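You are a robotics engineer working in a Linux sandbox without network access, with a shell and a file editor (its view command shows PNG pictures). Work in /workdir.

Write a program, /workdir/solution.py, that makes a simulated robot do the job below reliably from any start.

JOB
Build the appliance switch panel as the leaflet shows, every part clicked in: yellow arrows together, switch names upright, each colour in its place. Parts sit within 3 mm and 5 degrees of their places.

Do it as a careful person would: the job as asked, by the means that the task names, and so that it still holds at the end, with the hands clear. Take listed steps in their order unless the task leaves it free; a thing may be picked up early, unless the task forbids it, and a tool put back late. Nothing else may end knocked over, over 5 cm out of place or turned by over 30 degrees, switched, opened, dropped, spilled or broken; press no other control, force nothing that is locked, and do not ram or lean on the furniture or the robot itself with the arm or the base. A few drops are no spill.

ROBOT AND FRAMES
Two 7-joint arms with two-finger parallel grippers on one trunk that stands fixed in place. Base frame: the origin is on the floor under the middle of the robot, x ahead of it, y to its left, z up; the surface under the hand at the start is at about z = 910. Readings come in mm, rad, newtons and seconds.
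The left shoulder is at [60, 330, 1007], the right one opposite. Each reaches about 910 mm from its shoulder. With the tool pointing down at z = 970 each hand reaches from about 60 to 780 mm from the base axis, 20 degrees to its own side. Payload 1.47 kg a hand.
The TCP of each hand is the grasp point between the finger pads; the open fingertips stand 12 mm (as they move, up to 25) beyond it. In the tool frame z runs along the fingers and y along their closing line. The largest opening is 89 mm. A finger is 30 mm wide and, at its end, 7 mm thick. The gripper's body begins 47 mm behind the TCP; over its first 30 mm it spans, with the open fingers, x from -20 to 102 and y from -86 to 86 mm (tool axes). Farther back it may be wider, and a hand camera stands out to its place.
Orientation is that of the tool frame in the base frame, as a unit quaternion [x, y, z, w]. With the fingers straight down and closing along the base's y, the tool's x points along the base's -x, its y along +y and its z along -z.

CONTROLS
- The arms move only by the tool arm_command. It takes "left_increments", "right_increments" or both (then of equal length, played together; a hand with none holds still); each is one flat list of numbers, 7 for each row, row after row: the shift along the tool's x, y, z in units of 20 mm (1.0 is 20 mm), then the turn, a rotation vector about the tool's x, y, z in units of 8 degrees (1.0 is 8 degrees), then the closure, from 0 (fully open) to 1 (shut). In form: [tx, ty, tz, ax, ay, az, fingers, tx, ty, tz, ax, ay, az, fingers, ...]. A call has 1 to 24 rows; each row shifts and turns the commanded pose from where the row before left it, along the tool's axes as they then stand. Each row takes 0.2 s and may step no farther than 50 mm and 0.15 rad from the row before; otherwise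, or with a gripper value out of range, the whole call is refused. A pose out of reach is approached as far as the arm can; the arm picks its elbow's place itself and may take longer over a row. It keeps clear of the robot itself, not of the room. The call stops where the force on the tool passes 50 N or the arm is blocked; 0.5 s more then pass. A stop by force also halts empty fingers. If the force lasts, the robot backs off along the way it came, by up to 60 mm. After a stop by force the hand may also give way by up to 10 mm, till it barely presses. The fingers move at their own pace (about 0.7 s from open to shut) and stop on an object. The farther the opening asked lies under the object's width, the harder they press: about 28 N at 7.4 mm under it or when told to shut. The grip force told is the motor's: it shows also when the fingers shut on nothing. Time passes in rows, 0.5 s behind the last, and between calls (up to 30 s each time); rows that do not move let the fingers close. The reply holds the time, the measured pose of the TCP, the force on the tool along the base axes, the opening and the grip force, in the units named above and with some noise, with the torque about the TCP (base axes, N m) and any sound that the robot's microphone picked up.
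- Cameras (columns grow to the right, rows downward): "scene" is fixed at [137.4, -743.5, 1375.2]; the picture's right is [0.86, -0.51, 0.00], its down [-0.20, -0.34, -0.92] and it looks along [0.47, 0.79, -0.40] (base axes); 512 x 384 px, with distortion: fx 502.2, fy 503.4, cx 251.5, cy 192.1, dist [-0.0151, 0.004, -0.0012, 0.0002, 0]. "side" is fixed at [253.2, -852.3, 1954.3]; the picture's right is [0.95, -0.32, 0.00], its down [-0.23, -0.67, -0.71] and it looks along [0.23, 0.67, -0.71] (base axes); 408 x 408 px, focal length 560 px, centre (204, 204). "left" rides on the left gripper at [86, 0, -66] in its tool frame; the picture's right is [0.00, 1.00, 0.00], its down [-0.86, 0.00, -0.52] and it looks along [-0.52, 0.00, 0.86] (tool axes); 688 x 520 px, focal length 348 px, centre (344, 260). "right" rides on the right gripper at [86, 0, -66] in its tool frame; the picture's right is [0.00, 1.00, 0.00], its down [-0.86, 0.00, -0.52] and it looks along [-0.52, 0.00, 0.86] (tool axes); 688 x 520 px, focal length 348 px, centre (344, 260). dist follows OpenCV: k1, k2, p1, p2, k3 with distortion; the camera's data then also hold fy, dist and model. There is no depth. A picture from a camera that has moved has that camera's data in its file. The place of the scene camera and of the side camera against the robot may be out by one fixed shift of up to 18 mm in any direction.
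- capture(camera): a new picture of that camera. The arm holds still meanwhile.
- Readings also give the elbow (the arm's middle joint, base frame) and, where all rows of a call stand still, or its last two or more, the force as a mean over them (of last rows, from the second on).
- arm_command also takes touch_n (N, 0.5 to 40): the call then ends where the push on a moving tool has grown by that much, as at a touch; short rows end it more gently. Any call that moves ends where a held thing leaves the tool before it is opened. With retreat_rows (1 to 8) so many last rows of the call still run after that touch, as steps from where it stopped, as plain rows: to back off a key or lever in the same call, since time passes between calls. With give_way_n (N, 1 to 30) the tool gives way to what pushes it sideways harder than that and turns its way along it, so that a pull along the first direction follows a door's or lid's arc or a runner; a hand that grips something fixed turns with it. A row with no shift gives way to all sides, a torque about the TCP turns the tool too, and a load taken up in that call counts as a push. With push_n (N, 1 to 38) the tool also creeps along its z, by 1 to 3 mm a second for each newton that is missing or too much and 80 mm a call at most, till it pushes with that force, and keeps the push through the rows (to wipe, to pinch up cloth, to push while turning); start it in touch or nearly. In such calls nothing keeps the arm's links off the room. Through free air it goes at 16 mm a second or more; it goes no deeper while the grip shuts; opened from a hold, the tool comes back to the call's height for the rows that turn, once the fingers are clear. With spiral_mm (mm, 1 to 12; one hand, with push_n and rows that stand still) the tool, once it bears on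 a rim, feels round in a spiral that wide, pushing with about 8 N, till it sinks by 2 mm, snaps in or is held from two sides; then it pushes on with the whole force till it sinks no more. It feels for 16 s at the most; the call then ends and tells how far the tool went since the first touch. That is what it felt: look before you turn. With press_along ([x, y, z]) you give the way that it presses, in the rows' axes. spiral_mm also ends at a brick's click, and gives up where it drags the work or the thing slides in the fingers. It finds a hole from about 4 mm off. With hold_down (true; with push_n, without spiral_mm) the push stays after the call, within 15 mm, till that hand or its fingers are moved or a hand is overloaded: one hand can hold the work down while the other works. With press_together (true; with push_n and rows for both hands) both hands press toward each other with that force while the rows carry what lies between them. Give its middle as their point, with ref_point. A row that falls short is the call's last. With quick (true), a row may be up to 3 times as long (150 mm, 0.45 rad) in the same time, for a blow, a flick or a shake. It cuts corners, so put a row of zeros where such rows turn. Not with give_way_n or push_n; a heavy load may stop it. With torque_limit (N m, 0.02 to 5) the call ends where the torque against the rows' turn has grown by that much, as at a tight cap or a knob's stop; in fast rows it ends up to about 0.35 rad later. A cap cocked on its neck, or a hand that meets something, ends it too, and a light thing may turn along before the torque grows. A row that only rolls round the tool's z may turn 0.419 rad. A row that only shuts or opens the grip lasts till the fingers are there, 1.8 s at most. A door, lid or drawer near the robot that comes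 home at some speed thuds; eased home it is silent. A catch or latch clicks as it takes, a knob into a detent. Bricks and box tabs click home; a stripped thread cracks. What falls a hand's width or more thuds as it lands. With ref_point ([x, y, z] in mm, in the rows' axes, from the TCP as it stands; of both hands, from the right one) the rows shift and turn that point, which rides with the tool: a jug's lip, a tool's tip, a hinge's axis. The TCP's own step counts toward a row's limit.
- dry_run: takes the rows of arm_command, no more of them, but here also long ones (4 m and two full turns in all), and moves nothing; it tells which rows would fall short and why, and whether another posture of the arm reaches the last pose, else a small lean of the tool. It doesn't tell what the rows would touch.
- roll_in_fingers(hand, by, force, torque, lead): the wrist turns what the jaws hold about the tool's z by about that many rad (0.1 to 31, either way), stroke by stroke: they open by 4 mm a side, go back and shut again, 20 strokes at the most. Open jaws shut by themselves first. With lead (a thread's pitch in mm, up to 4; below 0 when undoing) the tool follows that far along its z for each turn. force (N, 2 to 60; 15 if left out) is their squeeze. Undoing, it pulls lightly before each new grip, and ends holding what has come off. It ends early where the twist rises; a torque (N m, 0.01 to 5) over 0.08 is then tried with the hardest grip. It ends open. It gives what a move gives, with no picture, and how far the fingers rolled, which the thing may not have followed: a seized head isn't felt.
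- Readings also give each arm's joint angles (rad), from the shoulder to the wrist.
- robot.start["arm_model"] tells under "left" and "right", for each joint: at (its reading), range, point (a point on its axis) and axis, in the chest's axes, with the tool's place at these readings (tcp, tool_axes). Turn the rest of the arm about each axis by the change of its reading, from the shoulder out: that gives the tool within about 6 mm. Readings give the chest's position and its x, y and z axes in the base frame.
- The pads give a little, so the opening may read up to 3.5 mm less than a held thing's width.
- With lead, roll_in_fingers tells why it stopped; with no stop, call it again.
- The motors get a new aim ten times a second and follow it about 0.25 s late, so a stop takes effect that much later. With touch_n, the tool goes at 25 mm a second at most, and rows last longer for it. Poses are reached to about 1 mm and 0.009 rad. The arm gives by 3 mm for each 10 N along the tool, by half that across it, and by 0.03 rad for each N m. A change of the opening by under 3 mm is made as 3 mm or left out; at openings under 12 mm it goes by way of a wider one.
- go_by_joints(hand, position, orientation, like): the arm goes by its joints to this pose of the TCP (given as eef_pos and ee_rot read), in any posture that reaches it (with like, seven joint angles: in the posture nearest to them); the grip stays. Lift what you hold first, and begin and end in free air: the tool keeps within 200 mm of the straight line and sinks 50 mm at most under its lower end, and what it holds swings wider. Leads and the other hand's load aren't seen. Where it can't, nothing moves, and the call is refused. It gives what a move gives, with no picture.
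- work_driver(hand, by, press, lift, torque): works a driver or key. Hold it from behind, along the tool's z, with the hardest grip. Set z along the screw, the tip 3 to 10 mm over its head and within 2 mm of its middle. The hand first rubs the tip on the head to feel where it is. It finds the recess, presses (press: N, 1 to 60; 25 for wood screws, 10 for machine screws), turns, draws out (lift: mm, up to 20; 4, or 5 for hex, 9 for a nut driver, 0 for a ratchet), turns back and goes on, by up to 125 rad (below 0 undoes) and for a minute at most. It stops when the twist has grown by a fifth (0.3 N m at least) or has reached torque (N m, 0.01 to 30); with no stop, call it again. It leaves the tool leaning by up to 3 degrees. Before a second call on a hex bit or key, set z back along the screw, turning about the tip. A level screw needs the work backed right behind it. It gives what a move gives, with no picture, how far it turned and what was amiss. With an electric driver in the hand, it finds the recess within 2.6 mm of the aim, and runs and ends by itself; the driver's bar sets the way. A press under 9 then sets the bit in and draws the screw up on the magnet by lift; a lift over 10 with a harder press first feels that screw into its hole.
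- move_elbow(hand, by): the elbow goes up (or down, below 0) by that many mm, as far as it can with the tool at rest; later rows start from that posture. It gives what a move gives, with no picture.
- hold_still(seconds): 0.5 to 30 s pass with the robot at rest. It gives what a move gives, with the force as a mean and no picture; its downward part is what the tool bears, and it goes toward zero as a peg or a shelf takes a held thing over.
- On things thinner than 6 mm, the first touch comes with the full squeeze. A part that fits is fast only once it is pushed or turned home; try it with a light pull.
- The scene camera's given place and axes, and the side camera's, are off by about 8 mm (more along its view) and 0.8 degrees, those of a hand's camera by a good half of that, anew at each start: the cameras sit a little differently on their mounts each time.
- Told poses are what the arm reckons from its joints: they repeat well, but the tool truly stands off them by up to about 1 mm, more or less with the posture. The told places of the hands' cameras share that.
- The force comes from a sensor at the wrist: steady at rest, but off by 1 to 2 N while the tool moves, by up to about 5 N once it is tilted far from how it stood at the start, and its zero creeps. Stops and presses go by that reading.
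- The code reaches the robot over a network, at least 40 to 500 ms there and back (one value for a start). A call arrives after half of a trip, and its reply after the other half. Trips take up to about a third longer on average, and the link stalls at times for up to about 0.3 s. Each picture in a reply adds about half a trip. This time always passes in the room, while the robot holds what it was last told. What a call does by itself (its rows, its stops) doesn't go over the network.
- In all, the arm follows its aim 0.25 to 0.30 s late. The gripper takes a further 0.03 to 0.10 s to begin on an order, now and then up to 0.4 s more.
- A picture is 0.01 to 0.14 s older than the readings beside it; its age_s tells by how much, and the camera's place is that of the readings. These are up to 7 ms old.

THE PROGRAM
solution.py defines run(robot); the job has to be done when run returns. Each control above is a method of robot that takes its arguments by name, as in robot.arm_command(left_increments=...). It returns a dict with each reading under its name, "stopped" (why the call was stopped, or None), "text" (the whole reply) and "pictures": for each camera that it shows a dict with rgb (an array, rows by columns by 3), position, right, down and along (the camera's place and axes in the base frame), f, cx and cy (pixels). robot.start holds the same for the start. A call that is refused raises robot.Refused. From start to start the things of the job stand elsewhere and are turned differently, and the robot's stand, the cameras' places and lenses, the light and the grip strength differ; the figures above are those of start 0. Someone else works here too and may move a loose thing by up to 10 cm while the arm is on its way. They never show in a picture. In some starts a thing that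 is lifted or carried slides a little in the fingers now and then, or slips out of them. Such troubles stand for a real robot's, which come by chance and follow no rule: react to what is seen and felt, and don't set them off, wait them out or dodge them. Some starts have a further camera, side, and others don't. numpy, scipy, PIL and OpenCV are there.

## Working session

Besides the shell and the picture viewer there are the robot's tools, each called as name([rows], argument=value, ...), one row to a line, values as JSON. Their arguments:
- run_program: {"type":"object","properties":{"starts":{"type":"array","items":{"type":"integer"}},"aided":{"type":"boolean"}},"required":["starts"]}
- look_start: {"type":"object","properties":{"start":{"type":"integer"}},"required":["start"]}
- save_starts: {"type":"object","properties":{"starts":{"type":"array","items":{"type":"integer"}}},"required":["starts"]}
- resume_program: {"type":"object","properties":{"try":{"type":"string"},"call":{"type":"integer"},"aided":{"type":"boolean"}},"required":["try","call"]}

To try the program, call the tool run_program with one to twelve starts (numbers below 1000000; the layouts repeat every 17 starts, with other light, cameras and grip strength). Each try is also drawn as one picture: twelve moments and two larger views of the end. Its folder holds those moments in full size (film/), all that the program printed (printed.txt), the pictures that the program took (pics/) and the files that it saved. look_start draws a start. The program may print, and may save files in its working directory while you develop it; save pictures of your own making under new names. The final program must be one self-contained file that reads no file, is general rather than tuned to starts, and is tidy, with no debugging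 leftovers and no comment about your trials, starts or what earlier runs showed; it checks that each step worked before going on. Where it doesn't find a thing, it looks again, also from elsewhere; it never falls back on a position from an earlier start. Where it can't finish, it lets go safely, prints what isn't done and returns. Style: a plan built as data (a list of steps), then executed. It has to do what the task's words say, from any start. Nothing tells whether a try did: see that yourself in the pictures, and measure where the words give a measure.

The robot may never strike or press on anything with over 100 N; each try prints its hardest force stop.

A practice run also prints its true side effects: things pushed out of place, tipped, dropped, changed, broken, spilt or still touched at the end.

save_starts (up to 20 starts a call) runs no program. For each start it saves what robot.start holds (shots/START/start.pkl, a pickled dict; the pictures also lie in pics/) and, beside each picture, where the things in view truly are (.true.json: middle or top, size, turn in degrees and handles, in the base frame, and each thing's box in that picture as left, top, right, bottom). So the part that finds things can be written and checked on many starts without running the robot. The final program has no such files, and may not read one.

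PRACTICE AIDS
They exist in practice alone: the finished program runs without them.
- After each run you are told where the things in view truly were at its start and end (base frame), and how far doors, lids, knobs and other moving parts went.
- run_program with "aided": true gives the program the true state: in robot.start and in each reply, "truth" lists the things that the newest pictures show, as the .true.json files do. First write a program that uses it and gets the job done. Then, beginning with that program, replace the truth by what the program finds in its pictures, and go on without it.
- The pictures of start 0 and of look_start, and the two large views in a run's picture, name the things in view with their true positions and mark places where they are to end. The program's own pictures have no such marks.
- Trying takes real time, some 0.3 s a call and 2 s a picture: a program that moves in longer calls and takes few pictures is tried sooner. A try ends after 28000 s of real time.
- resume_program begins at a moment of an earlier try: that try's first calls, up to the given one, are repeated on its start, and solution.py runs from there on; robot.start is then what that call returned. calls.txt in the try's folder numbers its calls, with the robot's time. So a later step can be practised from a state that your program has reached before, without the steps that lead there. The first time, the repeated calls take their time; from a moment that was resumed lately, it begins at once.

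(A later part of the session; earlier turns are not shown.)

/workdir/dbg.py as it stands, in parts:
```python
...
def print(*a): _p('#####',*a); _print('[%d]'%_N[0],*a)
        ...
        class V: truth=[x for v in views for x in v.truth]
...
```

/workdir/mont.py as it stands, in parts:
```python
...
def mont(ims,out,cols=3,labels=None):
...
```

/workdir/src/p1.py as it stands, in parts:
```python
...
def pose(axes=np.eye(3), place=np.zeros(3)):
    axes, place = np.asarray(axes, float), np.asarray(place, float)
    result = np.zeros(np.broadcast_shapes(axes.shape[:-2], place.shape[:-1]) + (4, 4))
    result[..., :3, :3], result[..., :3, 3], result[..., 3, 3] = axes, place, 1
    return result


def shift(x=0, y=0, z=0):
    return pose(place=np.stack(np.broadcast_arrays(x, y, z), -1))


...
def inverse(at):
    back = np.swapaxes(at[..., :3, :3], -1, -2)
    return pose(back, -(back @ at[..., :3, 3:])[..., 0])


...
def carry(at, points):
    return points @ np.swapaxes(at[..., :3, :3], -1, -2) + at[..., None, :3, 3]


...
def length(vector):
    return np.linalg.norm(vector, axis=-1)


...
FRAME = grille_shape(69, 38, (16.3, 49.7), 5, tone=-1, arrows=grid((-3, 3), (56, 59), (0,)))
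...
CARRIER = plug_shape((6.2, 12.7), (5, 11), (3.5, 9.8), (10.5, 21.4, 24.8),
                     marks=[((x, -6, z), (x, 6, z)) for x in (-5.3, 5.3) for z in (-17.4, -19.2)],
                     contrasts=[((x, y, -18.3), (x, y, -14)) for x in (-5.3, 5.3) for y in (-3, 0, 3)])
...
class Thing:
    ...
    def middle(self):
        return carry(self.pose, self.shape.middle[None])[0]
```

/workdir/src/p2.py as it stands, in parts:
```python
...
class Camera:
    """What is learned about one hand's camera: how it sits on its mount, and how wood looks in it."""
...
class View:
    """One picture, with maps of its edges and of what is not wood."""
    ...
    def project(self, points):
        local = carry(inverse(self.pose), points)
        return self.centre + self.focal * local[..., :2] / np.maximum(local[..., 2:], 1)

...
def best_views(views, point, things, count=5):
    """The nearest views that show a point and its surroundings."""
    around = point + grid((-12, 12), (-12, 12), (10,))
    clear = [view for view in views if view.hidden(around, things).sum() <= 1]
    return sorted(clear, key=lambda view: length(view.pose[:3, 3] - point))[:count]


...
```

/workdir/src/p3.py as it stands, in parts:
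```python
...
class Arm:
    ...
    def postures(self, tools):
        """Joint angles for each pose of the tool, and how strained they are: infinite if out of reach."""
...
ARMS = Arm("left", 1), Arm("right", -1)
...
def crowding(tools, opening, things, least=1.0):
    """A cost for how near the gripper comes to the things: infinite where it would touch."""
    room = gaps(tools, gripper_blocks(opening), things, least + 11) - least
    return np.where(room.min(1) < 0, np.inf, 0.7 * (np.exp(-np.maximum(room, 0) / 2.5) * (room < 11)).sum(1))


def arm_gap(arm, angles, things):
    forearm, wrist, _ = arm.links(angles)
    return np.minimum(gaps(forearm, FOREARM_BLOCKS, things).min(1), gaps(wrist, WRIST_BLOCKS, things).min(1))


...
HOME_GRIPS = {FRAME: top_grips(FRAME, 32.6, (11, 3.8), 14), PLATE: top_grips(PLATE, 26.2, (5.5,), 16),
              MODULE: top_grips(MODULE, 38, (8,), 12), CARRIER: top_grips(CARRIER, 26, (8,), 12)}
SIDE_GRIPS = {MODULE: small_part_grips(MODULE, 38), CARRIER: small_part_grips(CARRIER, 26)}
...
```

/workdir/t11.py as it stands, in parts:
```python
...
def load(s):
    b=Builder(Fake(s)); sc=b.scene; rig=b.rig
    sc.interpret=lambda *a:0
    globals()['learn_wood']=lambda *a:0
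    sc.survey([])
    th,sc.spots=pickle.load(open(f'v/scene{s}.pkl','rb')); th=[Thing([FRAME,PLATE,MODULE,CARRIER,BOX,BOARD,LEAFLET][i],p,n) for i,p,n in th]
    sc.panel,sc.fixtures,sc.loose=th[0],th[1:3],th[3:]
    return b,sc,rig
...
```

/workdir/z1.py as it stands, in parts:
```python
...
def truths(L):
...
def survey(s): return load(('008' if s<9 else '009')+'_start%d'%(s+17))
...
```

```bash
cd /workdir/runs/018_start8; grep -v PIC dbg.txt | grep -v ' go_ ' | grep -v ' arm [12]  ' | awk '$1>900' | cut -c1-170 | sed 's/  */ /g'
```

```text
 952 interpret
 966 mounts [array([ 1.3, -2.5, 9.1, -0.7, 0.5, -0.9]), array([-2. , -1.4, -5.3, -0.1, 0.3, 0. ])] spots 57
 966 [600.7 -29.5 967.4] -71 0.91 TRUE back box block d[-0.3 0.4 0.9] tilt 0/0 yaw -70.9/-71.0
 966 face plate [ 548.4 -246.2 937.9] 94 0.89 TRUE face plate d[ 0.4 -0.2 -0.1] tilt 0/0 yaw 93.8/-86.0
 966 red fuse carrier [519.2 427.5 918.2] -167 0.87 TRUE red fuse carrier d[-0.8 -0.5 1.2] tilt 92/90 yaw -166.9/-134.0
 966 brown fuse carrier [589.6 391.4 917.5] -13 0.85 TRUE brown fuse carrier d[-0.4 0.4 0.5] tilt 81/81 yaw -13.4/179.0
 966 black fuse carrier [517.1 398. 916. ] -88 0.91 TRUE black fuse carrier d[ 0.1 1. -1. ] tilt 72/81 yaw -87.8/100.0
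 966 [573.8 -29.1 921.5] -86 1.00 
 966 [ 923.6 50.2 1021.3] -87 0.64 
 966 ##### Setback at the fuse module: the part is not to be seen.
1042 interpret
1055 mounts [array([ 1.3, -2.5, 9.1, -0.7, 0.5, -0.9]), array([-2. , -1.4, -5.3, -0.1, 0.3, 0. ])] spots 57
1055 [600.7 -29.5 967.7] -71 0.94 TRUE back box block d[-0.3 0.5 1.2] tilt 0/0 yaw -70.9/-71.0
1055 face plate [ 548.5 -245.8 938.4] 94 0.87 TRUE face plate d[0.5 0.2 0.4] tilt 0/0 yaw 93.8/-86.0
1055 fuse module [297.1 186.1 928.7] -71 0.97 TRUE fuse module d[0.1 0.1 0.7] tilt 1/0 yaw -71.1/-71.0
1055 red fuse carrier [519.4 427.9 917.6] 158 0.87 TRUE red fuse carrier d[-0.6 -0.1 0.6] tilt 90/90 yaw 157.9/-134.0
1055 brown fuse carrier [589.5 391.3 917.5] -1 0.86 TRUE brown fuse carrier d[-0.5 0.3 0.5] tilt 82/81 yaw -0.9/179.0
1055 black fuse carrier [517.1 397.6 917.8] -98 0.91 TRUE black fuse carrier d[0.1 0.6 0.8] tilt 83/81 yaw -97.8/100.0
1055 [573.8 -29.1 921.5] -86 0.97 
1055 [ 923.6 50.2 1021.3] -87 0.70 
1055 inspect fuse module
1074 -> fuse module True [296.3 186.5 927.3] z [0.0, -0.0, 1.0] agr [80.8 92.6] TRUE fuse module d[-0.7 0.5 -0.7] tilt 0/0 yaw 108.9/-71.0
1074 next_move fuse module fuse module
1074 MOVE fuse module HOME right cost 0.0 w 38 50 tilt -0 -> -0 [ 577.6 -63.8 1015.8]
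1074 pick fuse module
1081 align pick [ 0.5 -0. 0.4 0.2 -0.2 0.2] agr 1.00 TRUE fuse module d[-0.1 0.6 -0.3] tilt 0/0 yaw 109.1/-71.0
1085 c526 r arm 14 {'touch_n': 6} [297.1 185.9 961.9] F [0.2 1.2 0. ] o 49.9 
1089 c528 r arm 4 [ 296.7 185.7 1005.8] F [ 0. 1.2 -0.3] o 38.1 
1089 insert fuse module fuse module
1101 hold [-1.4 0.2 5.5 -0.1 2.2 0. ] agr 1.00 TRUE fuse module d[ 0.1 -0. -0.7] tilt 2/0 yaw -70.9/109.0
1101 align insert [-0.2 0.1 -0. -0.1 0. -0.2] agr 0.99 TRUE back box block d[-0.4 0.5 1.2] tilt 0/0 yaw -71.1/-71.0
1114 c533 r arm 24 {'push_n': 6} [ 576.6 -62.2 1046.5] F [-0.2 0.5 5.4] o 38.1 
1118 c534 r arm 8 {'push_n': 8} [ 576.7 -62.2 1046.5] F [-0.3 0.2 6.7] o 38.1 
1122 c535 r arm 6 {'push_n': 15} [ 576.8 -62.3 1046.3] F [-1.8 -1.2 14.2] o 38.1 
1129 c536 r arm 6 {'push_n': 22} [ 576.6 -62.7 1037.3] F [-0.1 0.6 0.2] o 38.1 right hand): the force on the tool passed its limit at 50 N (the reading 
1133 c537 r arm 6 {'push_n': 28} [ 576.6 -62.5 1035.5] F [-7.3 -4.2 26.6] o 38.1 
1139 c538 r arm 6 {'push_n': 33} [ 576.9 -62.1 1034.1] F [-9.3 -6. 33.3] o 38.1 
1144 c539 r arm 6 {'push_n': 1} [ 577.1 -62. 1034.4] F [-2.1 1.9 0.4] o 38.1 
1147 c541 r arm 3 [ 577.6 -62.7 1063.5] F [-0.1 0.9 -0.5] o 44.5 
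1147 press fuse module fuse module
1156 c545 r arm 12 {'push_n': 8} [ 577.7 -64.1 1040. ] F [-0.1 1.2 7.6] o 0.0 
1159 c546 r arm 5 {'push_n': 18} [ 577.9 -64.2 1039.9] F [-3. -0.8 18.3] o 0.0 
1162 c547 r arm 5 {'push_n': 27} [ 577.8 -64.2 1039.7] F [-5.5 -2.5 27.5] o 0.0 
1166 c548 r arm 5 {'push_n': 33} [ 577.7 -64.5 1038.8] F [-8.8 -5.2 33.2] o 0.0 ['heard: snap'] 
1169 c549 r arm 6 {'push_n': 1} [ 578.1 -64.3 1038.8] F [-0.2 1.3 1.1] o 0.0 
1170 c550 r arm 3 [ 577.3 -63.8 1073.8] F [-0.1 1.3 0. ] o 0.0 
1170 ##### The fuse module is clicked in.
1170 inspect face plate
1179 -> face plate True [ 549. -246.3 937.5] z [-0.0, -0.0, 1.0] agr [ 97.9 100. ] TRUE face plate d[ 1. -0.3 -0.5] tilt 0/0 yaw 93.9/-86.0
1179 next_move face plate face plate
1179 MOVE face plate HOME right cost 0.3 w 26.2 42.2 tilt -0 -> -0 [ 600.4 -29.3 1014.7]
1179 pick face plate
1185 align pick [-0.1 0.2 -0.1 -0.1 0.2 -0.1] agr 0.99 TRUE face plate d[ 0.9 -0.1 -0.5] tilt 0/0 yaw 93.8/-86.0
1191 c561 r arm 15 {'touch_n': 6} [ 549.5 -246. 960.4] F [-0.1 1.2 -0.3] o 41.9 
1197 c565 r arm 4 [ 548.2 -246. 1006.3] F [-0.4 1. -1.9] o 25.9 
1197 insert face plate face plate
1210 hold [-1.4 0.1 -1.4 0.3 -0.1 0.2] agr 0.81 TRUE face plate d[-0. -0.2 -0.6] tilt 1/1 yaw -71.4/109.0
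1210 align insert [0.3 0.9 0.4 0. 0. 0.1] agr 0.84 TRUE back box block d[-0.1 0.4 1.6] tilt 0/0 yaw -71.0/-71.0
1223 c573 r arm 14 {'push_n': 6} [ 600.1 -26.5 1042.6] F [0.7 1.9 3.7] o 25.9 
1260 c574 r arm 2 {'push_n': 10, 'spiral_mm': 4} [ 596.8 -31.8 1040.2] F [ 4. -6.1 7.5] o 25.9 ['the right tool went since the first touch: [-3.2, -5.0, -2.7]'] 
1264 c575 r arm 6 {'push_n': 1} [ 594.1 -28.3 1040.1] F [ 1.6 -2.2 -0.4] o 25.9 
1266 c577 r arm 3 [ 592. -24.9 1070.2] F [-0.1 1.1 -0.3] o 32.6 
1266 press face plate face plate
1276 c582 r arm 12 {'push_n': 8} [ 600.6 -27.8 1039. ] F [-1.6 -0.3 8.6] o 0.0 
1280 c583 r arm 5 {'push_n': 18} [ 600.5 -27.7 1038.8] F [-3.3 -1.9 18.5] o 0.0 
1284 c584 r arm 5 {'push_n': 27} [ 600.5 -27.6 1038.7] F [-6.6 -2.9 27.4] o 0.0 
1288 c585 r arm 5 {'push_n': 33} [ 600.2 -27.7 1038. ] F [-8.7 -4.4 32. ] o 0.0 ['heard: snap'] 
1292 c586 r arm 6 {'push_n': 1} [ 600.7 -27.6 1038.1] F [-1.2 2.2 2.7] o 0.0 
1294 c587 r arm 3 [ 600.8 -28. 1072.3] F [-0.2 0.8 -0.4] o 0.0 
1294 ##### The face plate is clicked in.
1294 inspect brown fuse carrier
1312 -> brown fuse carrier True [588.9 391.5 916.7] z [0.99, -0.03, 0.12] agr [80.8 77. ] TRUE brown fuse carrier d[-1.1 0.5 -0.3] tilt 83/81 yaw 8.7/179.0
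1312 next_move brown fuse carrier brown fuse carrier
1315 MOVE brown fuse carrier up left cost 2.3 w 26 40 tilt -16 -> 68 [315. 160. 934.8]
1315 pick brown fuse carrier
1324 align pick [ 0.1 -0.1 -0.2 0.3 0.9 -1.4] agr 0.95 TRUE brown fuse carrier d[-1. 0.7 -0.3] tilt 84/81 yaw 11.1/179.0
1328 c601 l arm 14 {'touch_n': 6} [608.9 389.7 939. ] F [ 0.2 0.1 -0.3] o 40.3 
1331 c603 l arm 4 [608.4 389.9 984.5] F [ 0.3 0.4 -1. ] o 26.2 
1331 set_down brown fuse carrier
1339 hold [ 0. 0.4 -0.2 -0.1 1. -0.2] agr 0.95 TRUE brown fuse carrier d[-0.7 -0. -1. ] tilt 1/4 yaw -120.1/59.0
1341 c608 l arm 4 [325.4 177.6 950.6] F [ 0.3 -0.3 -0.9] o 26.2 
1344 c609 l arm 4 {'touch_n': 2.5} [325.7 177.6 944.6] F [ 0.6 -0.2 -0.8] o 26.2 left hand): the force on the tool changed by as much as was asked; the c 
1347 c611 l arm 4 [326. 178. 990.3] F [ 0.6 -0.6 -1.3] o 40.0 
1347 inspect brown fuse carrier
1358 -> brown fuse carrier True [315.2 160.9 922.4] z [-0.02, 0.0, 1.0] agr [79.2 81.1] TRUE brown fuse carrier d[-0.8 0.9 -0.6] tilt 1/0 yaw -121.1/58.0
1358 next_move brown fuse carrier brown fuse carrier
1358 MOVE brown fuse carrier HOME right cost 0.0 w 26 38 tilt 1 -> -0 [ 561.4 -15.5 1027. ]
1358 pick brown fuse carrier
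1370 align pick [ 0.2 -0.2 0.1 0.3 0.1 -0.2] agr 1.00 TRUE brown fuse carrier d[-0.6 0.7 -0.5] tilt 1/0 yaw -121.3/58.0
1376 c624 r arm 15 {'touch_n': 6} [314.7 161. 951.6] F [-0.1 0.9 0.2] o 38.1 
1380 c626 r arm 4 [314.7 160.8 997.1] F [-0.1 1.1 -0.5] o 25.9 
1380 insert brown fuse carrier brown fuse carrier
1387 hold [-1.1 0.3 4.5 -0.1 -0.9 0.1] agr 0.83 TRUE brown fuse carrier d[ 0.4 -0.3 -0.3] tilt 1/1 yaw -70.9/109.0
1387 align insert [ 0.7 1. -0.1 0.2 0. -0.7] agr 0.58 TRUE back box block d[5.5 2.5 1.6] tilt 0/0 yaw -71.7/-71.0
1394 c631 r arm 14 {'push_n': 6} [ 561.7 -13.4 1060.2] F [-1.2 0. 6.7] o 25.9 
1409 c632 r arm 2 {'push_n': 10, 'spiral_mm': 4} [ 556.9 -16.1 1052.5] F [0.5 1.4 1.3] o 25.9 right hand): it sank and bears again, or is held from two sides; the co
1412 c633 r arm 8 {'push_n': 8} [ 556.7 -16.1 1052.5] F [-1.4 0. 8. ] o 25.9 
1416 c634 r arm 6 {'push_n': 15} [ 556.6 -16. 1051.7] F [-3.1 -1.3 14.5] o 25.9 
1420 c635 r arm 6 {'push_n': 22} [ 556.4 -16. 1049.8] F [-4.1 -2.3 20.3] o 25.9 
1423 c636 r arm 6 {'push_n': 28} [ 556.7 -15.5 1045.3] F [-4.7 -2.4 26.6] o 25.9 ['heard: snap'] 
1426 c637 r arm 6 {'push_n': 1} [ 557. -15.4 1045.3] F [-1. 0.4 2.4] o 25.9 
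1429 c639 r arm 3 [ 557. -15.8 1074. ] F [-0.1 0.9 -0.1] o 32.6 
1429 ##### The brown fuse carrier is clicked in.
1429 inspect black fuse carrier
1438 -> black fuse carrier True [517. 398.7 917. ] z [0.19, -0.97, 0.17] agr [88.6 87.8] TRUE black fuse carrier d[0. 1.7 0. ] tilt 80/81 yaw -84.4/100.0
1438 next_move black fuse carrier black fuse carrier
1442 MOVE black fuse carrier up left cost 1.9 w 26 40 tilt -13 -> 68 [315. 160. 934.8]
1442 pick black fuse carrier
1449 align pick [-0.1 0. 0. -0.1 -0. 0. ] agr 0.98 TRUE black fuse carrier d[-0.1 1.7 0. ] tilt 80/81 yaw -84.4/100.0
1454 c652 l arm 15 {'touch_n': 6} [520.1 380.7 940.9] F [ 0.1 0.1 -0.3] o 39.7 
1458 c656 l arm 4 [520.3 380.6 986.5] F [-0.1 0.7 -0.5] o 25.9 
1458 set_down black fuse carrier
1466 hold [-0.3 0.2 6.1 -0. 2. -0.2] agr 1.00 TRUE black fuse carrier d[-0.3 -0.6 -2.4] tilt 2/4 yaw -120.0/60.0
1468 c661 l arm 4 [327.7 182.2 954.2] F [ 0.4 -0.3 -1.4] o 25.9 
1470 c662 l arm 4 {'touch_n': 2.5} [327.9 181.6 946.2] F [ 0.6 -0.5 -0.5] o 25.9 left hand): the force on the tool changed by as much as was asked; the c 
1472 c664 l arm 4 [328.3 182.1 991.2] F [ 0.3 -0.3 -1.2] o 40.0 
1473 inspect black fuse carrier
1478 -> black fuse carrier True [314.5 159.6 922.1] z [0.0, 0.01, 1.0] agr [83. 86.6] TRUE black fuse carrier d[-0.5 0.6 -0.9] tilt 0/0 yaw -117.8/60.0
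1478 next_move black fuse carrier black fuse carrier
1478 MOVE black fuse carrier HOME right cost 0.0 w 26 38 tilt -0 -> -0 [ 570.1 -37.8 1027. ]
1478 pick black fuse carrier
1487 align pick [ 1. -0.1 0.4 -2. 0.2 -0.8] agr 1.00 TRUE black fuse carrier d[ 0.5 0.1 -0.5] tilt 2/0 yaw -118.7/60.0
1491 c680 r arm 15 {'touch_n': 6} [316.1 160. 950.6] F [0.1 1. 0. ] o 38.1 
1496 c683 r arm 4 [315.7 160.2 996.2] F [ 0.4 1.2 -0.6] o 25.9 
1496 insert black fuse carrier black fuse carrier
1501 hold [-0.7 -0.1 0.1 0. 1.1 0. ] agr 0.80 TRUE black fuse carrier d[0. 0.3 0.1] tilt 1/2 yaw -71.7/107.0
1501 align insert [ 0.3 -0.2 -0.2 0. 0.1 -0.2] agr 0.62 TRUE back box block d[5.8 2.4 1.4] tilt 0/0 yaw -71.9/-71.0
1515 c691 r arm 14 {'push_n': 6} [ 569.4 -36.7 1057. ] F [-1.4 0.3 6.3] o 25.9 
1531 c692 r arm 2 {'push_n': 10, 'spiral_mm': 4} [ 564.5 -38.1 1047.9] F [0.2 1.5 0.5] o 25.9 right hand): it sank and bears again, or is held from two sides; the co
1534 c693 r arm 8 {'push_n': 8} [ 564.3 -38.2 1047.9] F [-1.6 0. 7.5] o 25.9 
1536 c694 r arm 6 {'push_n': 15} [ 564.6 -38.3 1046.7] F [-4.1 -1.6 15.2] o 25.9 
1539 c695 r arm 6 {'push_n': 22} [ 564.8 -38.1 1042.8] F [-4.7 -2.4 22.1] o 25.9 ['heard: snap'] 
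1543 c696 r arm 6 {'push_n': 1} [ 565. -38. 1042.9] F [-0.8 0.8 2.2] o 25.9 
1545 c698 r arm 3 [ 564.4 -37.6 1072. ] F [ 0.1 1.3 -0.4] o 32.6 
1545 ##### The black fuse carrier is clicked in.
1545 inspect red fuse carrier
1554 -> red fuse carrier True [519.2 428.3 917.9] z [0.71, 0.71, 0.01] agr [85.3 85.1] TRUE red fuse carrier d[-0.8 0.3 0.9] tilt 90/90 yaw 121.5/-134.0
1554 next_move red fuse carrier red fuse carrier
1554 MOVE red fuse carrier lying left cost 1.3 w 26 40 tilt 2 -> 0 [ 317.2 -147.8 916.2]
1554 pick red fuse carrier
1559 align pick [ 0. -0.1 -0. 0.4 -0.3 0.1] agr 0.89 TRUE red fuse carrier d[-0.7 0.2 0.8] tilt 89/90 yaw 108.6/-134.0
1562 c711 l arm 15 {'touch_n': 6} [528.5 436. 941.9] F [ 0.4 0.4 -0.6] o 39.7 
1566 c714 l arm 4 [529.2 436.3 987.6] F [-0.1 0.1 -0.3] o 25.9 
1566 set_down red fuse carrier
1575 hold [-3.4 -0.1 4.3 0.1 -1.9 -0.1] agr 0.89 TRUE red fuse carrier d[-0.6 -1.5 -1.2] tilt 92/89 yaw -105.2/-108.0
1577 c720 l arm 4 [ 317.9 -145.7 950.9] F [ 0.2 -0.1 -0.5] o 25.9 
1579 c721 l arm 4 {'touch_n': 2.5} [ 317.7 -144.5 945. ] F [0.5 0.3 0.3] o 25.9 left hand): the force on the tool changed by as much as was asked; the c 
1582 c723 l arm 4 [ 317.4 -144.9 989.7] F [ 0.2 0.4 -0.6] o 40.0 
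1582 inspect red fuse carrier
1586 -> red fuse carrier True [ 315.4 -158.1 916.6] z [0.18, 0.96, 0.21] agr [79. 91.2] TRUE red fuse carrier d[ 0.4 0.9 -0.4] tilt 78/81 yaw 89.3/-100.0
1586 next_move red fuse carrier red fuse carrier
1589 MOVE red fuse carrier up left cost 1.7 w 26 40 tilt 63 -> -15 [315. 160. 934.8]
1589 pick red fuse carrier
1599 align pick [-0.3 -0.4 -0.3 -1.6 0.4 0.2] agr 0.85 TRUE red fuse carrier d[ 0.1 0.5 -0.3] tilt 80/81 yaw 91.7/-100.0
1603 c733 l arm 14 {'touch_n': 6} [ 319.6 -139.1 938.3] F [ 0.5 -0.2 -0.9] o 39.7 
1609 c738 l arm 4 [ 319.5 -138. 982.7] F [ 0.6 -0.3 -0.9] o 26.2 
1609 set_down red fuse carrier
1616 hold [-0.5 0.1 0.3 -0. -0. 0. ] agr 0.88 TRUE red fuse carrier d[-0.5 -1.1 0.9] tilt 0/1 yaw 80.0/-101.0
1619 c743 l arm 4 [312.1 142.8 951.8] F [ 0.2 0. -0.2] o 25.9 
1620 c744 l arm 4 {'touch_n': 2.5} [312.3 142.3 948. ] F [-0.1 -0.2 0. ] o 25.9 left hand): the force on the tool changed by as much as was asked; the c 
1623 c746 l arm 4 [312.5 142.7 992.9] F [ 0.3 0.1 -0.2] o 40.0 
1623 inspect red fuse carrier
1629 -> red fuse carrier True [315.4 160.4 923.3] z [-0.01, 0.02, 1.0] agr [87.7 95.1] TRUE red fuse carrier d[-0.6 0.4 0.3] tilt 1/0 yaw 79.1/-101.0
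1629 next_move red fuse carrier red fuse carrier
1629 MOVE red fuse carrier HOME right cost 0.0 w 26 38 tilt -1 -> 0 [ 578.2 -61.6 1026.9]
1629 pick red fuse carrier
1637 align pick [ 0. 0.5 -0.4 -1.3 0.4 0.2] agr 1.00 TRUE red fuse carrier d[-0.6 0.6 -0.1] tilt 2/0 yaw 79.3/-101.0
1643 c759 r arm 14 {'touch_n': 6} [314.8 161.8 951.8] F [-0.3 1.2 0. ] o 38.1 
1646 c761 r arm 4 [314.7 161.3 997. ] F [ 0.1 1.3 -0.3] o 25.9 
1646 insert red fuse carrier red fuse carrier
1654 hold [ 0.2 -0.3 -0.1 0.2 0.9 -0. ] agr 0.57 TRUE red fuse carrier d[-0.6 0.7 3.2] tilt 1/2 yaw -71.9/108.0
1654 align insert [ 0.5 -0.2 -0.3 0. -0. 0.3] agr 0.57 TRUE back box block d[6.3 1.1 1. ] tilt 0/0 yaw -71.6/-71.0
1666 c769 r arm 14 {'push_n': 6} [ 578.3 -61.8 1060.6] F [-0.9 0.4 6.7] o 25.9 
1684 c770 r arm 2 {'push_n': 10, 'spiral_mm': 4} [ 572.8 -62.7 1052.3] F [0. 0.7 0.5] o 25.9 right hand): it sank and bears again, or is held from two sides; the co
1687 c771 r arm 8 {'push_n': 8} [ 572.6 -62.7 1052.3] F [-1.6 -0.6 8.4] o 25.9 
1691 c772 r arm 6 {'push_n': 15} [ 572.9 -62.8 1051.4] F [-3.3 -1.8 15.1] o 25.9 
1694 c773 r arm 6 {'push_n': 22} [ 572.8 -62.7 1050.5] F [-5.3 -3.2 22.3] o 25.9 
1698 c774 r arm 6 {'push_n': 28} [ 572.9 -62.9 1045. ] F [-5.3 -2.9 26.7] o 25.9 ['heard: snap'] 
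1701 c775 r arm 6 {'push_n': 1} [ 573.4 -62.9 1044.9] F [-0.7 0.3 1.8] o 25.9 
1704 c777 r arm 3 [ 573.4 -63. 1073.3] F [-0.1 1.1 -0.3] o 32.6 
1704 ##### The red fuse carrier is clicked in.
1706 c778 r arm 3 [ 573.3 -63.2 1114.2] F [ 0. 1.4 -0.2] o 32.6 
1709 ##### The panel is built.
```

```bash
cd /workdir/runs/018_start8; ls ov_* | tr '\n' ' ' | cut -c1-3000; cat ../../mont.py; ls pics | head -5
```

```text
ov_005_survey.jpg ov_006_survey.jpg ov_015_survey.jpg ov_016_survey.jpg ov_020_box.jpg ov_021_box.jpg ov_022_insp.jpg ov_023_insp.jpg ov_024_pick.jpg ov_025_hold.jpg ov_025_insert.jpg ov_031_survey.jpg ov_032_survey.jpg ov_041_survey.jpg ov_042_survey.jpg ov_046_box.jpg ov_047_box.jpg ov_048_insp.jpg ov_049_insp.jpg ov_050_pick.jpg ov_051_hold.jpg ov_051_insert.jpg ov_052_insp.jpg ov_053_insp.jpg ov_054_insp.jpg ov_055_insp.jpg ov_056_pick.jpg ov_057_hold.jpg ov_058_insp.jpg ov_059_insp.jpg ov_060_pick.jpg ov_061_hold.jpg ov_062_insp.jpg ov_063_insp.jpg ov_064_pick.jpg ov_065_hold.jpg ov_065_insert.jpg ov_066_insp.jpg ov_067_insp.jpg ov_068_pick.jpg ov_069_hold.jpg ov_069_insert.jpg ov_070_insp.jpg ov_071_insp.jpg ov_072_pick.jpg ov_073_hold.jpg ov_073_insert.jpg ov_074_insp.jpg ov_075_insp.jpg ov_076_pick.jpg ov_077_hold.jpg ov_077_insert.jpg ov_078_pick.jpg ov_079_hold.jpg ov_080_insp.jpg ov_081_insp.jpg ov_082_pick.jpg ov_083_hold.jpg ov_083_insert.jpg ov_084_insp.jpg ov_085_insp.jpg ov_086_pick.jpg ov_087_hold.jpg ov_093_survey.jpg ov_094_survey.jpg ov_103_survey.jpg ov_104_survey.jpg ov_113_survey.jpg ov_114_survey.jpg ov_123_survey.jpg ov_124_survey.jpg ov_128_insp.jpg ov_129_insp.jpg ov_130_pick.jpg ov_131_hold.jpg ov_131_insert.jpg ov_132_insp.jpg ov_133_insp.jpg ov_134_pick.jpg ov_135_hold.jpg ov_135_insert.jpg ov_136_insp.jpg ov_137_insp.jpg ov_138_pick.jpg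 ov_139_hold.jpg ov_140_insp.jpg ov_141_insp.jpg ov_142_pick.jpg ov_143_hold.jpg ov_143_insert.jpg ov_144_insp.jpg ov_145_insp.jpg ov_146_pick.jpg ov_147_hold.jpg ov_148_insp.jpg ov_149_insp.jpg ov_150_pick.jpg ov_151_hold.jpg ov_151_insert.jpg ov_152_insp.jpg ov_153_insp.jpg ov_154_pick.jpg ov_155_hold.jpg ov_156_insp.jpg ov_157_insp.jpg ov_158_pick.jpg ov_159_hold.jpg ov_160_insp.jpg ov_161_insp.jpg ov_162_pick.jpg ov_163_hold.jpg ov_163_insert.jpg 
import sys,glob,numpy as np
from PIL import Image, ImageDraw
def mont(ims,out,cols=3,labels=None):
    ims=[Image.fromarray(m) if isinstance(m,np.ndarray) else m for m in ims]
    w=max(m.size[0] for m in ims);h=max(m.size[1] for m in ims)
    W=Image.new('RGB',(w*cols,h*((len(ims)+cols-1)//cols)))
    d=ImageDraw.Draw(W)
    for i,m in enumerate(ims):
        W.paste(m,((i%cols)*w,(i//cols)*h))
        if labels: d.text(((i%cols)*w+4,(i//cols)*h+4),str(labels[i]),fill=(0,255,0))
    W.save(out)
if __name__=='__main__':
    import pickle
    L=pickle.load(open(sys.argv[1]+'/log.pkl','rb'))
    idx=[int(a) for a in sys.argv[3:]]
    mont([list(L[i]['pictures'].values())[0]['rgb'] for i in idx],sys.argv[2],2 if len(idx)<=4 else 3,idx)
000_left.json
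000_left.png
000_right.json
000_right.png
000_scene.json
```

```bash
cd /workdir; cat > m.py <<'E'
import sys,glob
from PIL import Image
from mont import mont
d=glob.glob('runs/%03d_*'%int(sys.argv[1]))[0]
fs=[sorted(glob.glob(d+'/ov_%03d*%s*.jpg'%(int(a.split('_')[0]),(a.split('_')+[''])[1])))[0] for a in sys.argv[2:]]
mont([Image.open(f) for f in fs],'v/m.png',2 if len(fs)<=4 else 3)
E
python3 m.py 18 79_hold 87_hold 135_hold 143_hold; ls runs/018_start8/pics | wc -l; ls runs/018_start8/pics | tail -4; ls -la runs/018_start8/pics.pkl; du -sh runs
```

```text
336
814_right.json
814_right.png
822_right.json
822_right.png
-rw-r--r-- 1 agent agent 385781 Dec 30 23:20 runs/018_start8/pics.pkl
992M	runs
```

View /workdir/v/m.png

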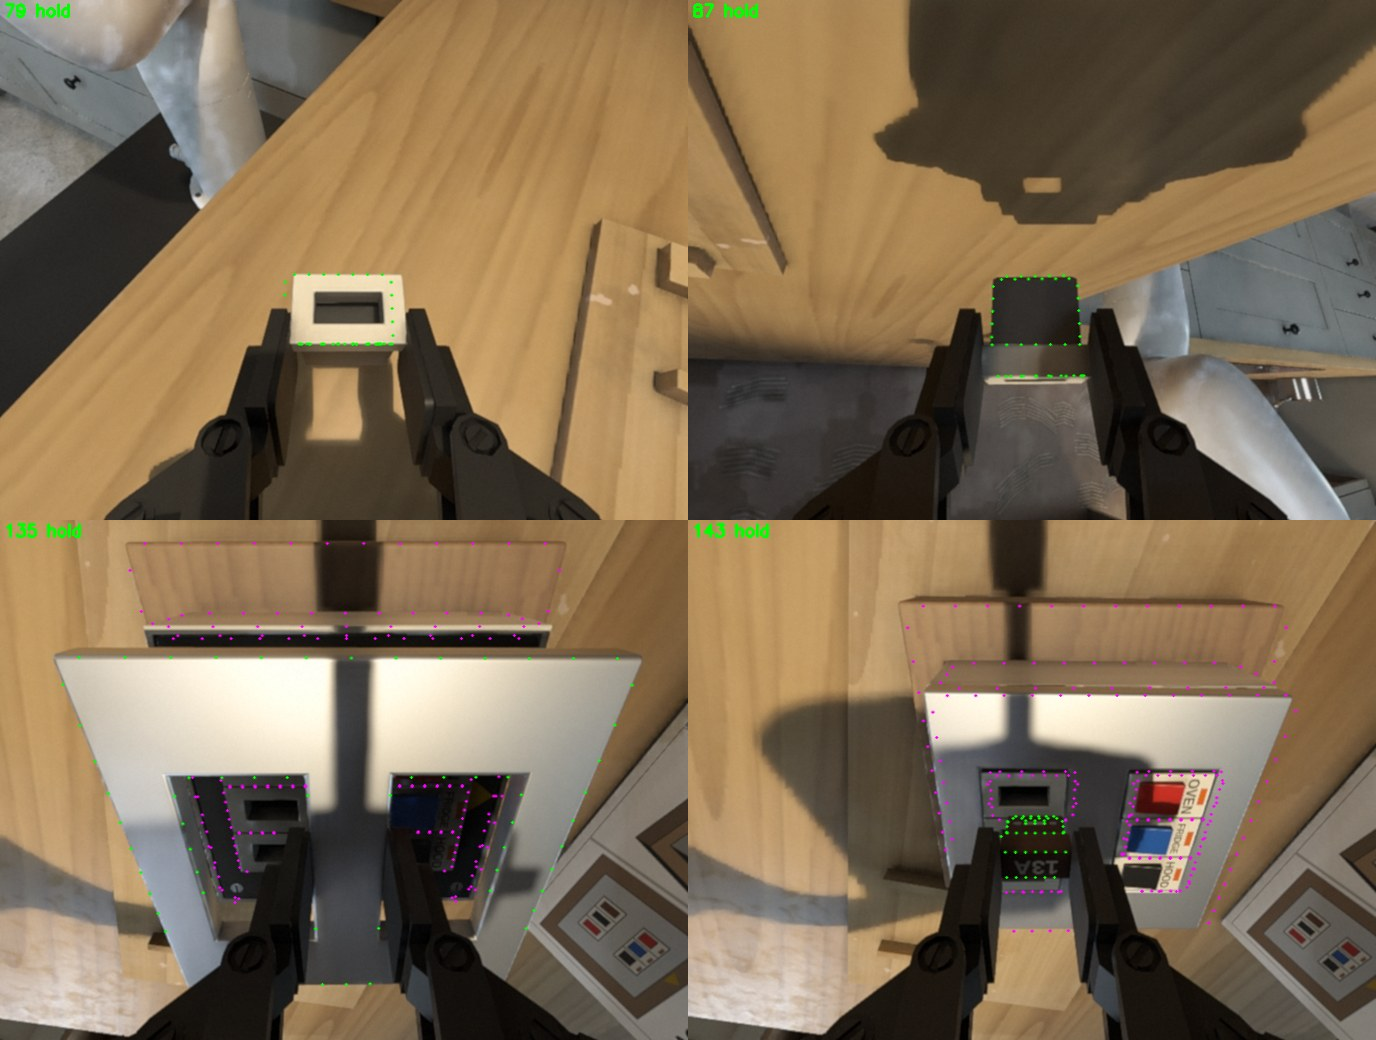

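```bash
cd /workdir; cat > t14.py <<'E'
from t11 import *
import t11
def why(p,sc):
    things=sc.things(p); print(' part',p.name,p.middle,'x',p.pose[:3,0],'z',p.pose[:3,2], 'in box',carry(inverse(sc.panel.pose),p.middle[None])[0],'in board',carry(inverse(sc.fixtures[0].pose),p.middle[None])[0])
    for g in SIDE_GRIPS[p.shape]+[HOME_GRIPS[p.shape]]:
        picks=p.pose@g.poses; ok=picks[:,2,2]<-0.4
        if not ok.any(): print('   none'); continue
        P=picks[ok]; c=crowding(P,g.opening,things); print('   ',g.width,g.opening,ok.sum(),np.isfinite(c).sum(),'| alone:',[(t.name or i,int(np.isfinite(crowding(P,g.opening,[t])).sum())) for i,t in enumerate(things) if np.isinf(crowding(P,g.opening,[t])).any()],end=' ')
        P=P[np.isfinite(c)]
        for arm in ARMS:
            if len(P):
                a,s=arm.postures(P); s2=arm.postures(shift(z=45)@P)[1]; ag=arm_gap(arm,a,things)
                print(arm.name,np.isfinite(s).sum(),np.isfinite(s+s2).sum(),(np.isfinite(s+s2)&(ag>8)).sum(),end='; ')
        print()
if __name__=='__main__':
  for s,name,gone in ((1,'brown fuse carrier',1),(4,'brown fuse carrier',1),(5,'black fuse carrier',1),(11,'black fuse carrier',1),(15,'fuse module',0),(13,'black switch',0)):
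    b,sc,rig=load(s); print(s)
    sc.loose=[t for t in sc.loose if t.shape is CARRIER or not gone and t.shape is not FRAME]
    for p in sc.loose:
        if p.name==name: why(p,sc)
E
export OMP_NUM_THREADS=1 OPENBLAS_NUM_THREADS=1; python3 t14.py; cat v/t11a.txt | tail -1
```

```text
1
 part brown fuse carrier [621.2 279.6 933.1] x [-1.   0.2 -0.2] z [ 0.2 -0.1 -1. ] in box [-345.6   26.6  -70.9] in board [-345.7   11.8   14.2]
    26 40 1374 0 | alone: [(0, 611), (2, 0), ('black fuse carrier', 1132)] 
    26 37 1374 0 | alone: [(0, 603), (2, 0), ('black fuse carrier', 1136)] 
    26 37 1374 0 | alone: [(0, 627), (2, 0), ('black fuse carrier', 1132)] 
   none
    12.4 26.4 1620 0 | alone: [(0, 1095), (2, 0), ('red fuse carrier', 1563)] 
   none
4
 part brown fuse carrier [583.5 471.3 916.4] x [-0.  0. -1.] z [-0.9  0.5  0. ] in box [ 57.1 383.9 -86.8] in board [-374.1    6.5   -2.3]
    26 40 1376 0 | alone: [(0, 146), (2, 0), ('red fuse carrier', 380), ('black fuse carrier', 1358)] 
    26 37 1376 0 | alone: [(0, 144), (2, 0), ('red fuse carrier', 610), ('black fuse carrier', 1362)] 
    26 37 1376 0 | alone: [(0, 144), (2, 0), ('red fuse carrier', 328), ('black fuse carrier', 1344)] 
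    24.8 40.8 1506 1 | alone: [(0, 178), (2, 18), ('red fuse carrier', 1128), ('black fuse carrier', 1452)] left 0 0 0; right 0 0 0; 
   none
    26 38 2 0 | alone: [(0, 0), (2, 0), ('red fuse carrier', 0)] 
5
 part black fuse carrier [660.3 324.1 917.5] x [ 0.3 -0.5 -0.8] z [0.9 0.3 0.2] in box [ 384.3 -203.   -85.2] in board [-374.    64.5   -1.3]
    26 40 1300 0 | alone: [(0, 0), (2, 301), ('brown fuse carrier', 1194)] 
    26 37 1300 0 | alone: [(0, 0), (2, 239), ('brown fuse carrier', 1194)] 
    26 37 1300 0 | alone: [(0, 0), (2, 321), ('brown fuse carrier', 1194)] 
    24.8 40.8 1602 0 | alone: [(0, 36), (2, 62), ('red fuse carrier', 1514)] 
    12.4 26.4 1170 0 | alone: [(0, 0), (2, 0), ('red fuse carrier', 594)] 
    26 38 4 0 | alone: [(0, 0), (2, 0)] 
11
 part black fuse carrier [512.  371.9 927. ] x [ 0.  -0.1 -1. ] z [ 0.7  0.7 -0.1] in box [-304.9   23.2  -76.7] in board [-305.4    8.1    8. ]
    26 40 1376 0 | alone: [(0, 562), (2, 0), ('red fuse carrier', 1330), ('brown fuse carrier', 1328)] 
    26 37 1376 0 | alone: [(0, 540), (2, 0), ('red fuse carrier', 1330), ('brown fuse carrier', 1323)] 
    26 37 1376 0 | alone: [(0, 589), (2, 0), ('red fuse carrier', 1330), ('brown fuse carrier', 1328)] 
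    24.8 40.8 1596 0 | alone: [(0, 834), (2, 0), ('red fuse carrier', 1560)] 
   none
   none
15
 part fuse module [727.   -1.9 928.2] x [-0.4 -0.  -0.9] z [-0. -1.  0.] in box [-45.  159.7 -75.4] in board [-45.  145.    9.4]
    38 52 1498 0 | alone: [(0, 252), (1, 1318), (2, 1036), (3, 0), ('blue switch', 1448), ('black switch', 1494)] 
    38 49 1498 0 | alone: [(0, 212), (1, 1356), (2, 980), (3, 0), ('blue switch', 1448), ('black switch', 1494)] 
    38 49 1498 0 | alone: [(0, 344), (1, 1318), (2, 1049), (3, 0), ('blue switch', 1448), ('black switch', 1494)] 
    37.0 53.0 1620 111 | alone: [(0, 979), (1, 941), (2, 920), (3, 820), ('black switch', 1494)] left 18 9 9; right 18 1 1; 
   none
   none
 part fuse module [ 580.  -384.5  930.9] x [-0. -0. -1.] z [ 0.8 -0.6  0. ] in box [326.3 -13.9 -72. ] in board [326.5 -28.4  12.1]
    38 52 1498 475 | alone: [(0, 1092), (2, 604), ('face plate', 1000)] left 0 0 0; right 423 401 401; 
    38 49 1498 451 | alone: [(0, 1082), (2, 594), ('face plate', 961)] left 0 0 0; right 397 377 377; 
    38 49 1498 527 | alone: [(0, 1088), (2, 596), ('face plate', 1107)] left 0 0 0; right 477 453 453; 
    37.0 53.0 1530 266 | alone: [(0, 1111), (2, 630), ('face plate', 647), ('fuse module', 1244)] left 0 0 0; right 266 266 266; 
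   none
    38 50 2 0 | alone: [(0, 0), (2, 0)] 
 part fuse module [ 690.8 -265.1  937. ] x [-0.1  1.   0. ] z [ 0. -0.  1.] in box [214.9 105.  -66.1] in board [215.   90.5  18.2]
    38 52 1482 1113 | alone: [(0, 1328), (1, 1229), (2, 1278), ('face plate', 1462), ('blue switch', 1410)] left 0 0 0; right 1113 1113 1105; 
    38 49 1482 1077 | alone: [(0, 1328), (1, 1229), (2, 1278), ('face plate', 1462), ('blue switch', 1358)] left 0 0 0; right 1077 1077 1067; 
    38 49 1482 1113 | alone: [(0, 1328), (1, 1229), (2, 1278), ('face plate', 1462), ('blue switch', 1410)] left 0 0 0; right 1113 1113 1107; 
   none
    24.4 38.4 1530 387 | alone: [(0, 1276), (2, 1058), (3, 994), ('face plate', 1292), ('blue switch', 770)] left 0 0 0; right 323 315 315; 
    38 50 18 18 | alone: [] left 0 0 0; right 18 18 18; 
13
 part black switch [715.   93.8 930.8] x [ 0.  0. -1.] z [ 1.  -0.3  0. ] in box [  6.5 133.3 -73.5] in board [  6.3 118.6  11.8]
    38 52 1498 60 | alone: [(0, 1094), (1, 858), (2, 631), (3, 1013), ('fuse module', 356), ('fuse module', 1206)] left 16 16 16; right 0 0 0; 
    38 49 1498 86 | alone: [(0, 1085), (1, 858), (2, 619), (3, 1012), ('fuse module', 574), ('fuse module', 1202)] left 20 20 20; right 0 0 0; 
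    38 49 1498 48 | alone: [(0, 1082), (1, 859), (2, 613), (3, 1014), ('fuse module', 202), ('fuse module', 1234)] left 8 8 8; right 0 0 0; 
    37.0 53.0 1530 0 | alone: [(0, 1106), (1, 0), (2, 575), ('fuse module', 1218), ('blue switch', 1512), ('fuse module', 1326)] 
   none
    38 50 2 0 | alone: [(0, 0), (2, 0), (3, 0), ('fuse module', 0)] 
7 t34 219 grif: | reds: lU(-31>60 c1.2) | blus: lU(-20>60 c0.9) | blas: | fusm: | fusm: rL3(6>8 c0.3) rU(52>-38 c0.6) | fusm: rL3(12>30 c0.4) rU(52>-38 c0.8) | facp: | brof: lL(3>0 c1.4) lU(60>-30 c2.5) | blaf: lU(64>-15 c1.6) | redf: lL3(-4>0 c1.6) lU(60>-30 c2.6)
```

```bash
cd /workdir; cat z1.py | head -40; cat > t15.py <<'E'
from t11 import *
from z1 import truths,survey
from mont import mont
ims=[];lab=[]
for s,pt in ((1,(621,280,930)),(4,(583,471,916)),(5,(660,324,917)),(11,(512,372,927)),(15,(727,-2,928)),(13,(715,94,930))):
    L=survey(s); V=[]
    for l in L:
        if not l.get('pictures'): continue
        h,p=list(l['pictures'].items())[0]; st=l['state']
        if h not in('left','right'): continue
        V.append(View(p,Camera(),pose(Rotation.from_quat(st[h+'_ee_rot']).as_matrix(),st[h+'_eef_pos']),st[h+'_opening']))
    pt=np.array(pt,float)
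    for v in best_views(V,pt,[],2):
        u,w=v.project(pt[None])[0].astype(int); im=cv2.copyMakeBorder(v.rgb,100,100,100,100,0)[w+20:w+180,u+20:u+180]
        ims.append(cv2.resize(im,(352,352),interpolation=cv2.INTER_CUBIC)); lab.append(s)
    T=truths(L); k=min(T,key=lambda k:length(pt-T[k]['centre'])); print(s,k,T[k]['centre'],T[k]['tilt'],T[k]['yaw'])
mont(ims,'v/m.png',4,lab)
E
python3 t15.py
```

```text
from u import *
def truths(L):
    T={}
    for l in L:
        for t in l.get('truth') or []:
            k=t['name']
            if k=='fuse module':
                for j in range(9):
                    if k+str(j) not in T or np.hypot(*(np.array(T[k+str(j)]['centre'][:2])-t['centre'][:2]))<6: k+=str(j); break
            T[k]=t
    return T
def survey(s): return load(('008' if s<9 else '009')+'_start%d'%(s+17))
if __name__=='__main__':
  ims=[]
  for s in range(17):
    L=survey(s); T=truths(L); b=T['switch parts board']; a=np.radians(b['yaw']); u=np.array([np.cos(a),np.sin(a),0]); v=np.array([-np.sin(a),np.cos(a),0]); c=np.array(b['centre'])
    print(s,len(T),[(np.array(T[k]['centre'])-c)@np.array([u,v]).T for k in('grid frame','face plate','switch leaflet')],T['grid frame']['yaw']-b['yaw'],T['switch leaflet']['yaw']-b['yaw'])
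    if s in(0,4,9,12):
        c[2]=931; i=min((5,6,7),key=lambda i:abs(pic(L[i])['position'][1]-(c-u*320)[1]))
        ims.append(rect(pic(L[i]),c,u,-v,(-380,-230),(-140,140),s=3,grid=20))
  mont(ims,'v/a.png',4)
  L=load('011_start8'); a=np.radians(-86); u=np.array([np.cos(a),np.sin(a),0]); v=np.array([-np.sin(a),np.cos(a),0])
  L=load('015_start8'); mont([rect(pic(L[0]),np.array([574,-29,933.]),u,-v,(-380,-100),(-140,140),s=2,grid=20),rect(pic(L[12]),np.array([574,-29,933.]),u,-v,(-380,-100),(-140,140),s=2,grid=20),rect(pic(L[3]),np.array([574,-29,933.]),u,-v,(100,380),(-140,140),s=2,grid=20)],'v/b.png',3)
1 brown fuse carrier [619.0, 281.0, 931.0] 0 169.0
4 brown fuse carrier [584.0, 472.0, 917.0] 88 -29.0
5 black fuse carrier [661.0, 324.0, 917.0] 81 -165.0
11 black fuse carrier [513.0, 372.0, 926.0] 90 -132.0
15 fuse module0 [728.0, -3.0, 928.0] 87 5.0
13 black switch module [716.0, 92.0, 931.0] 90 164.0
```

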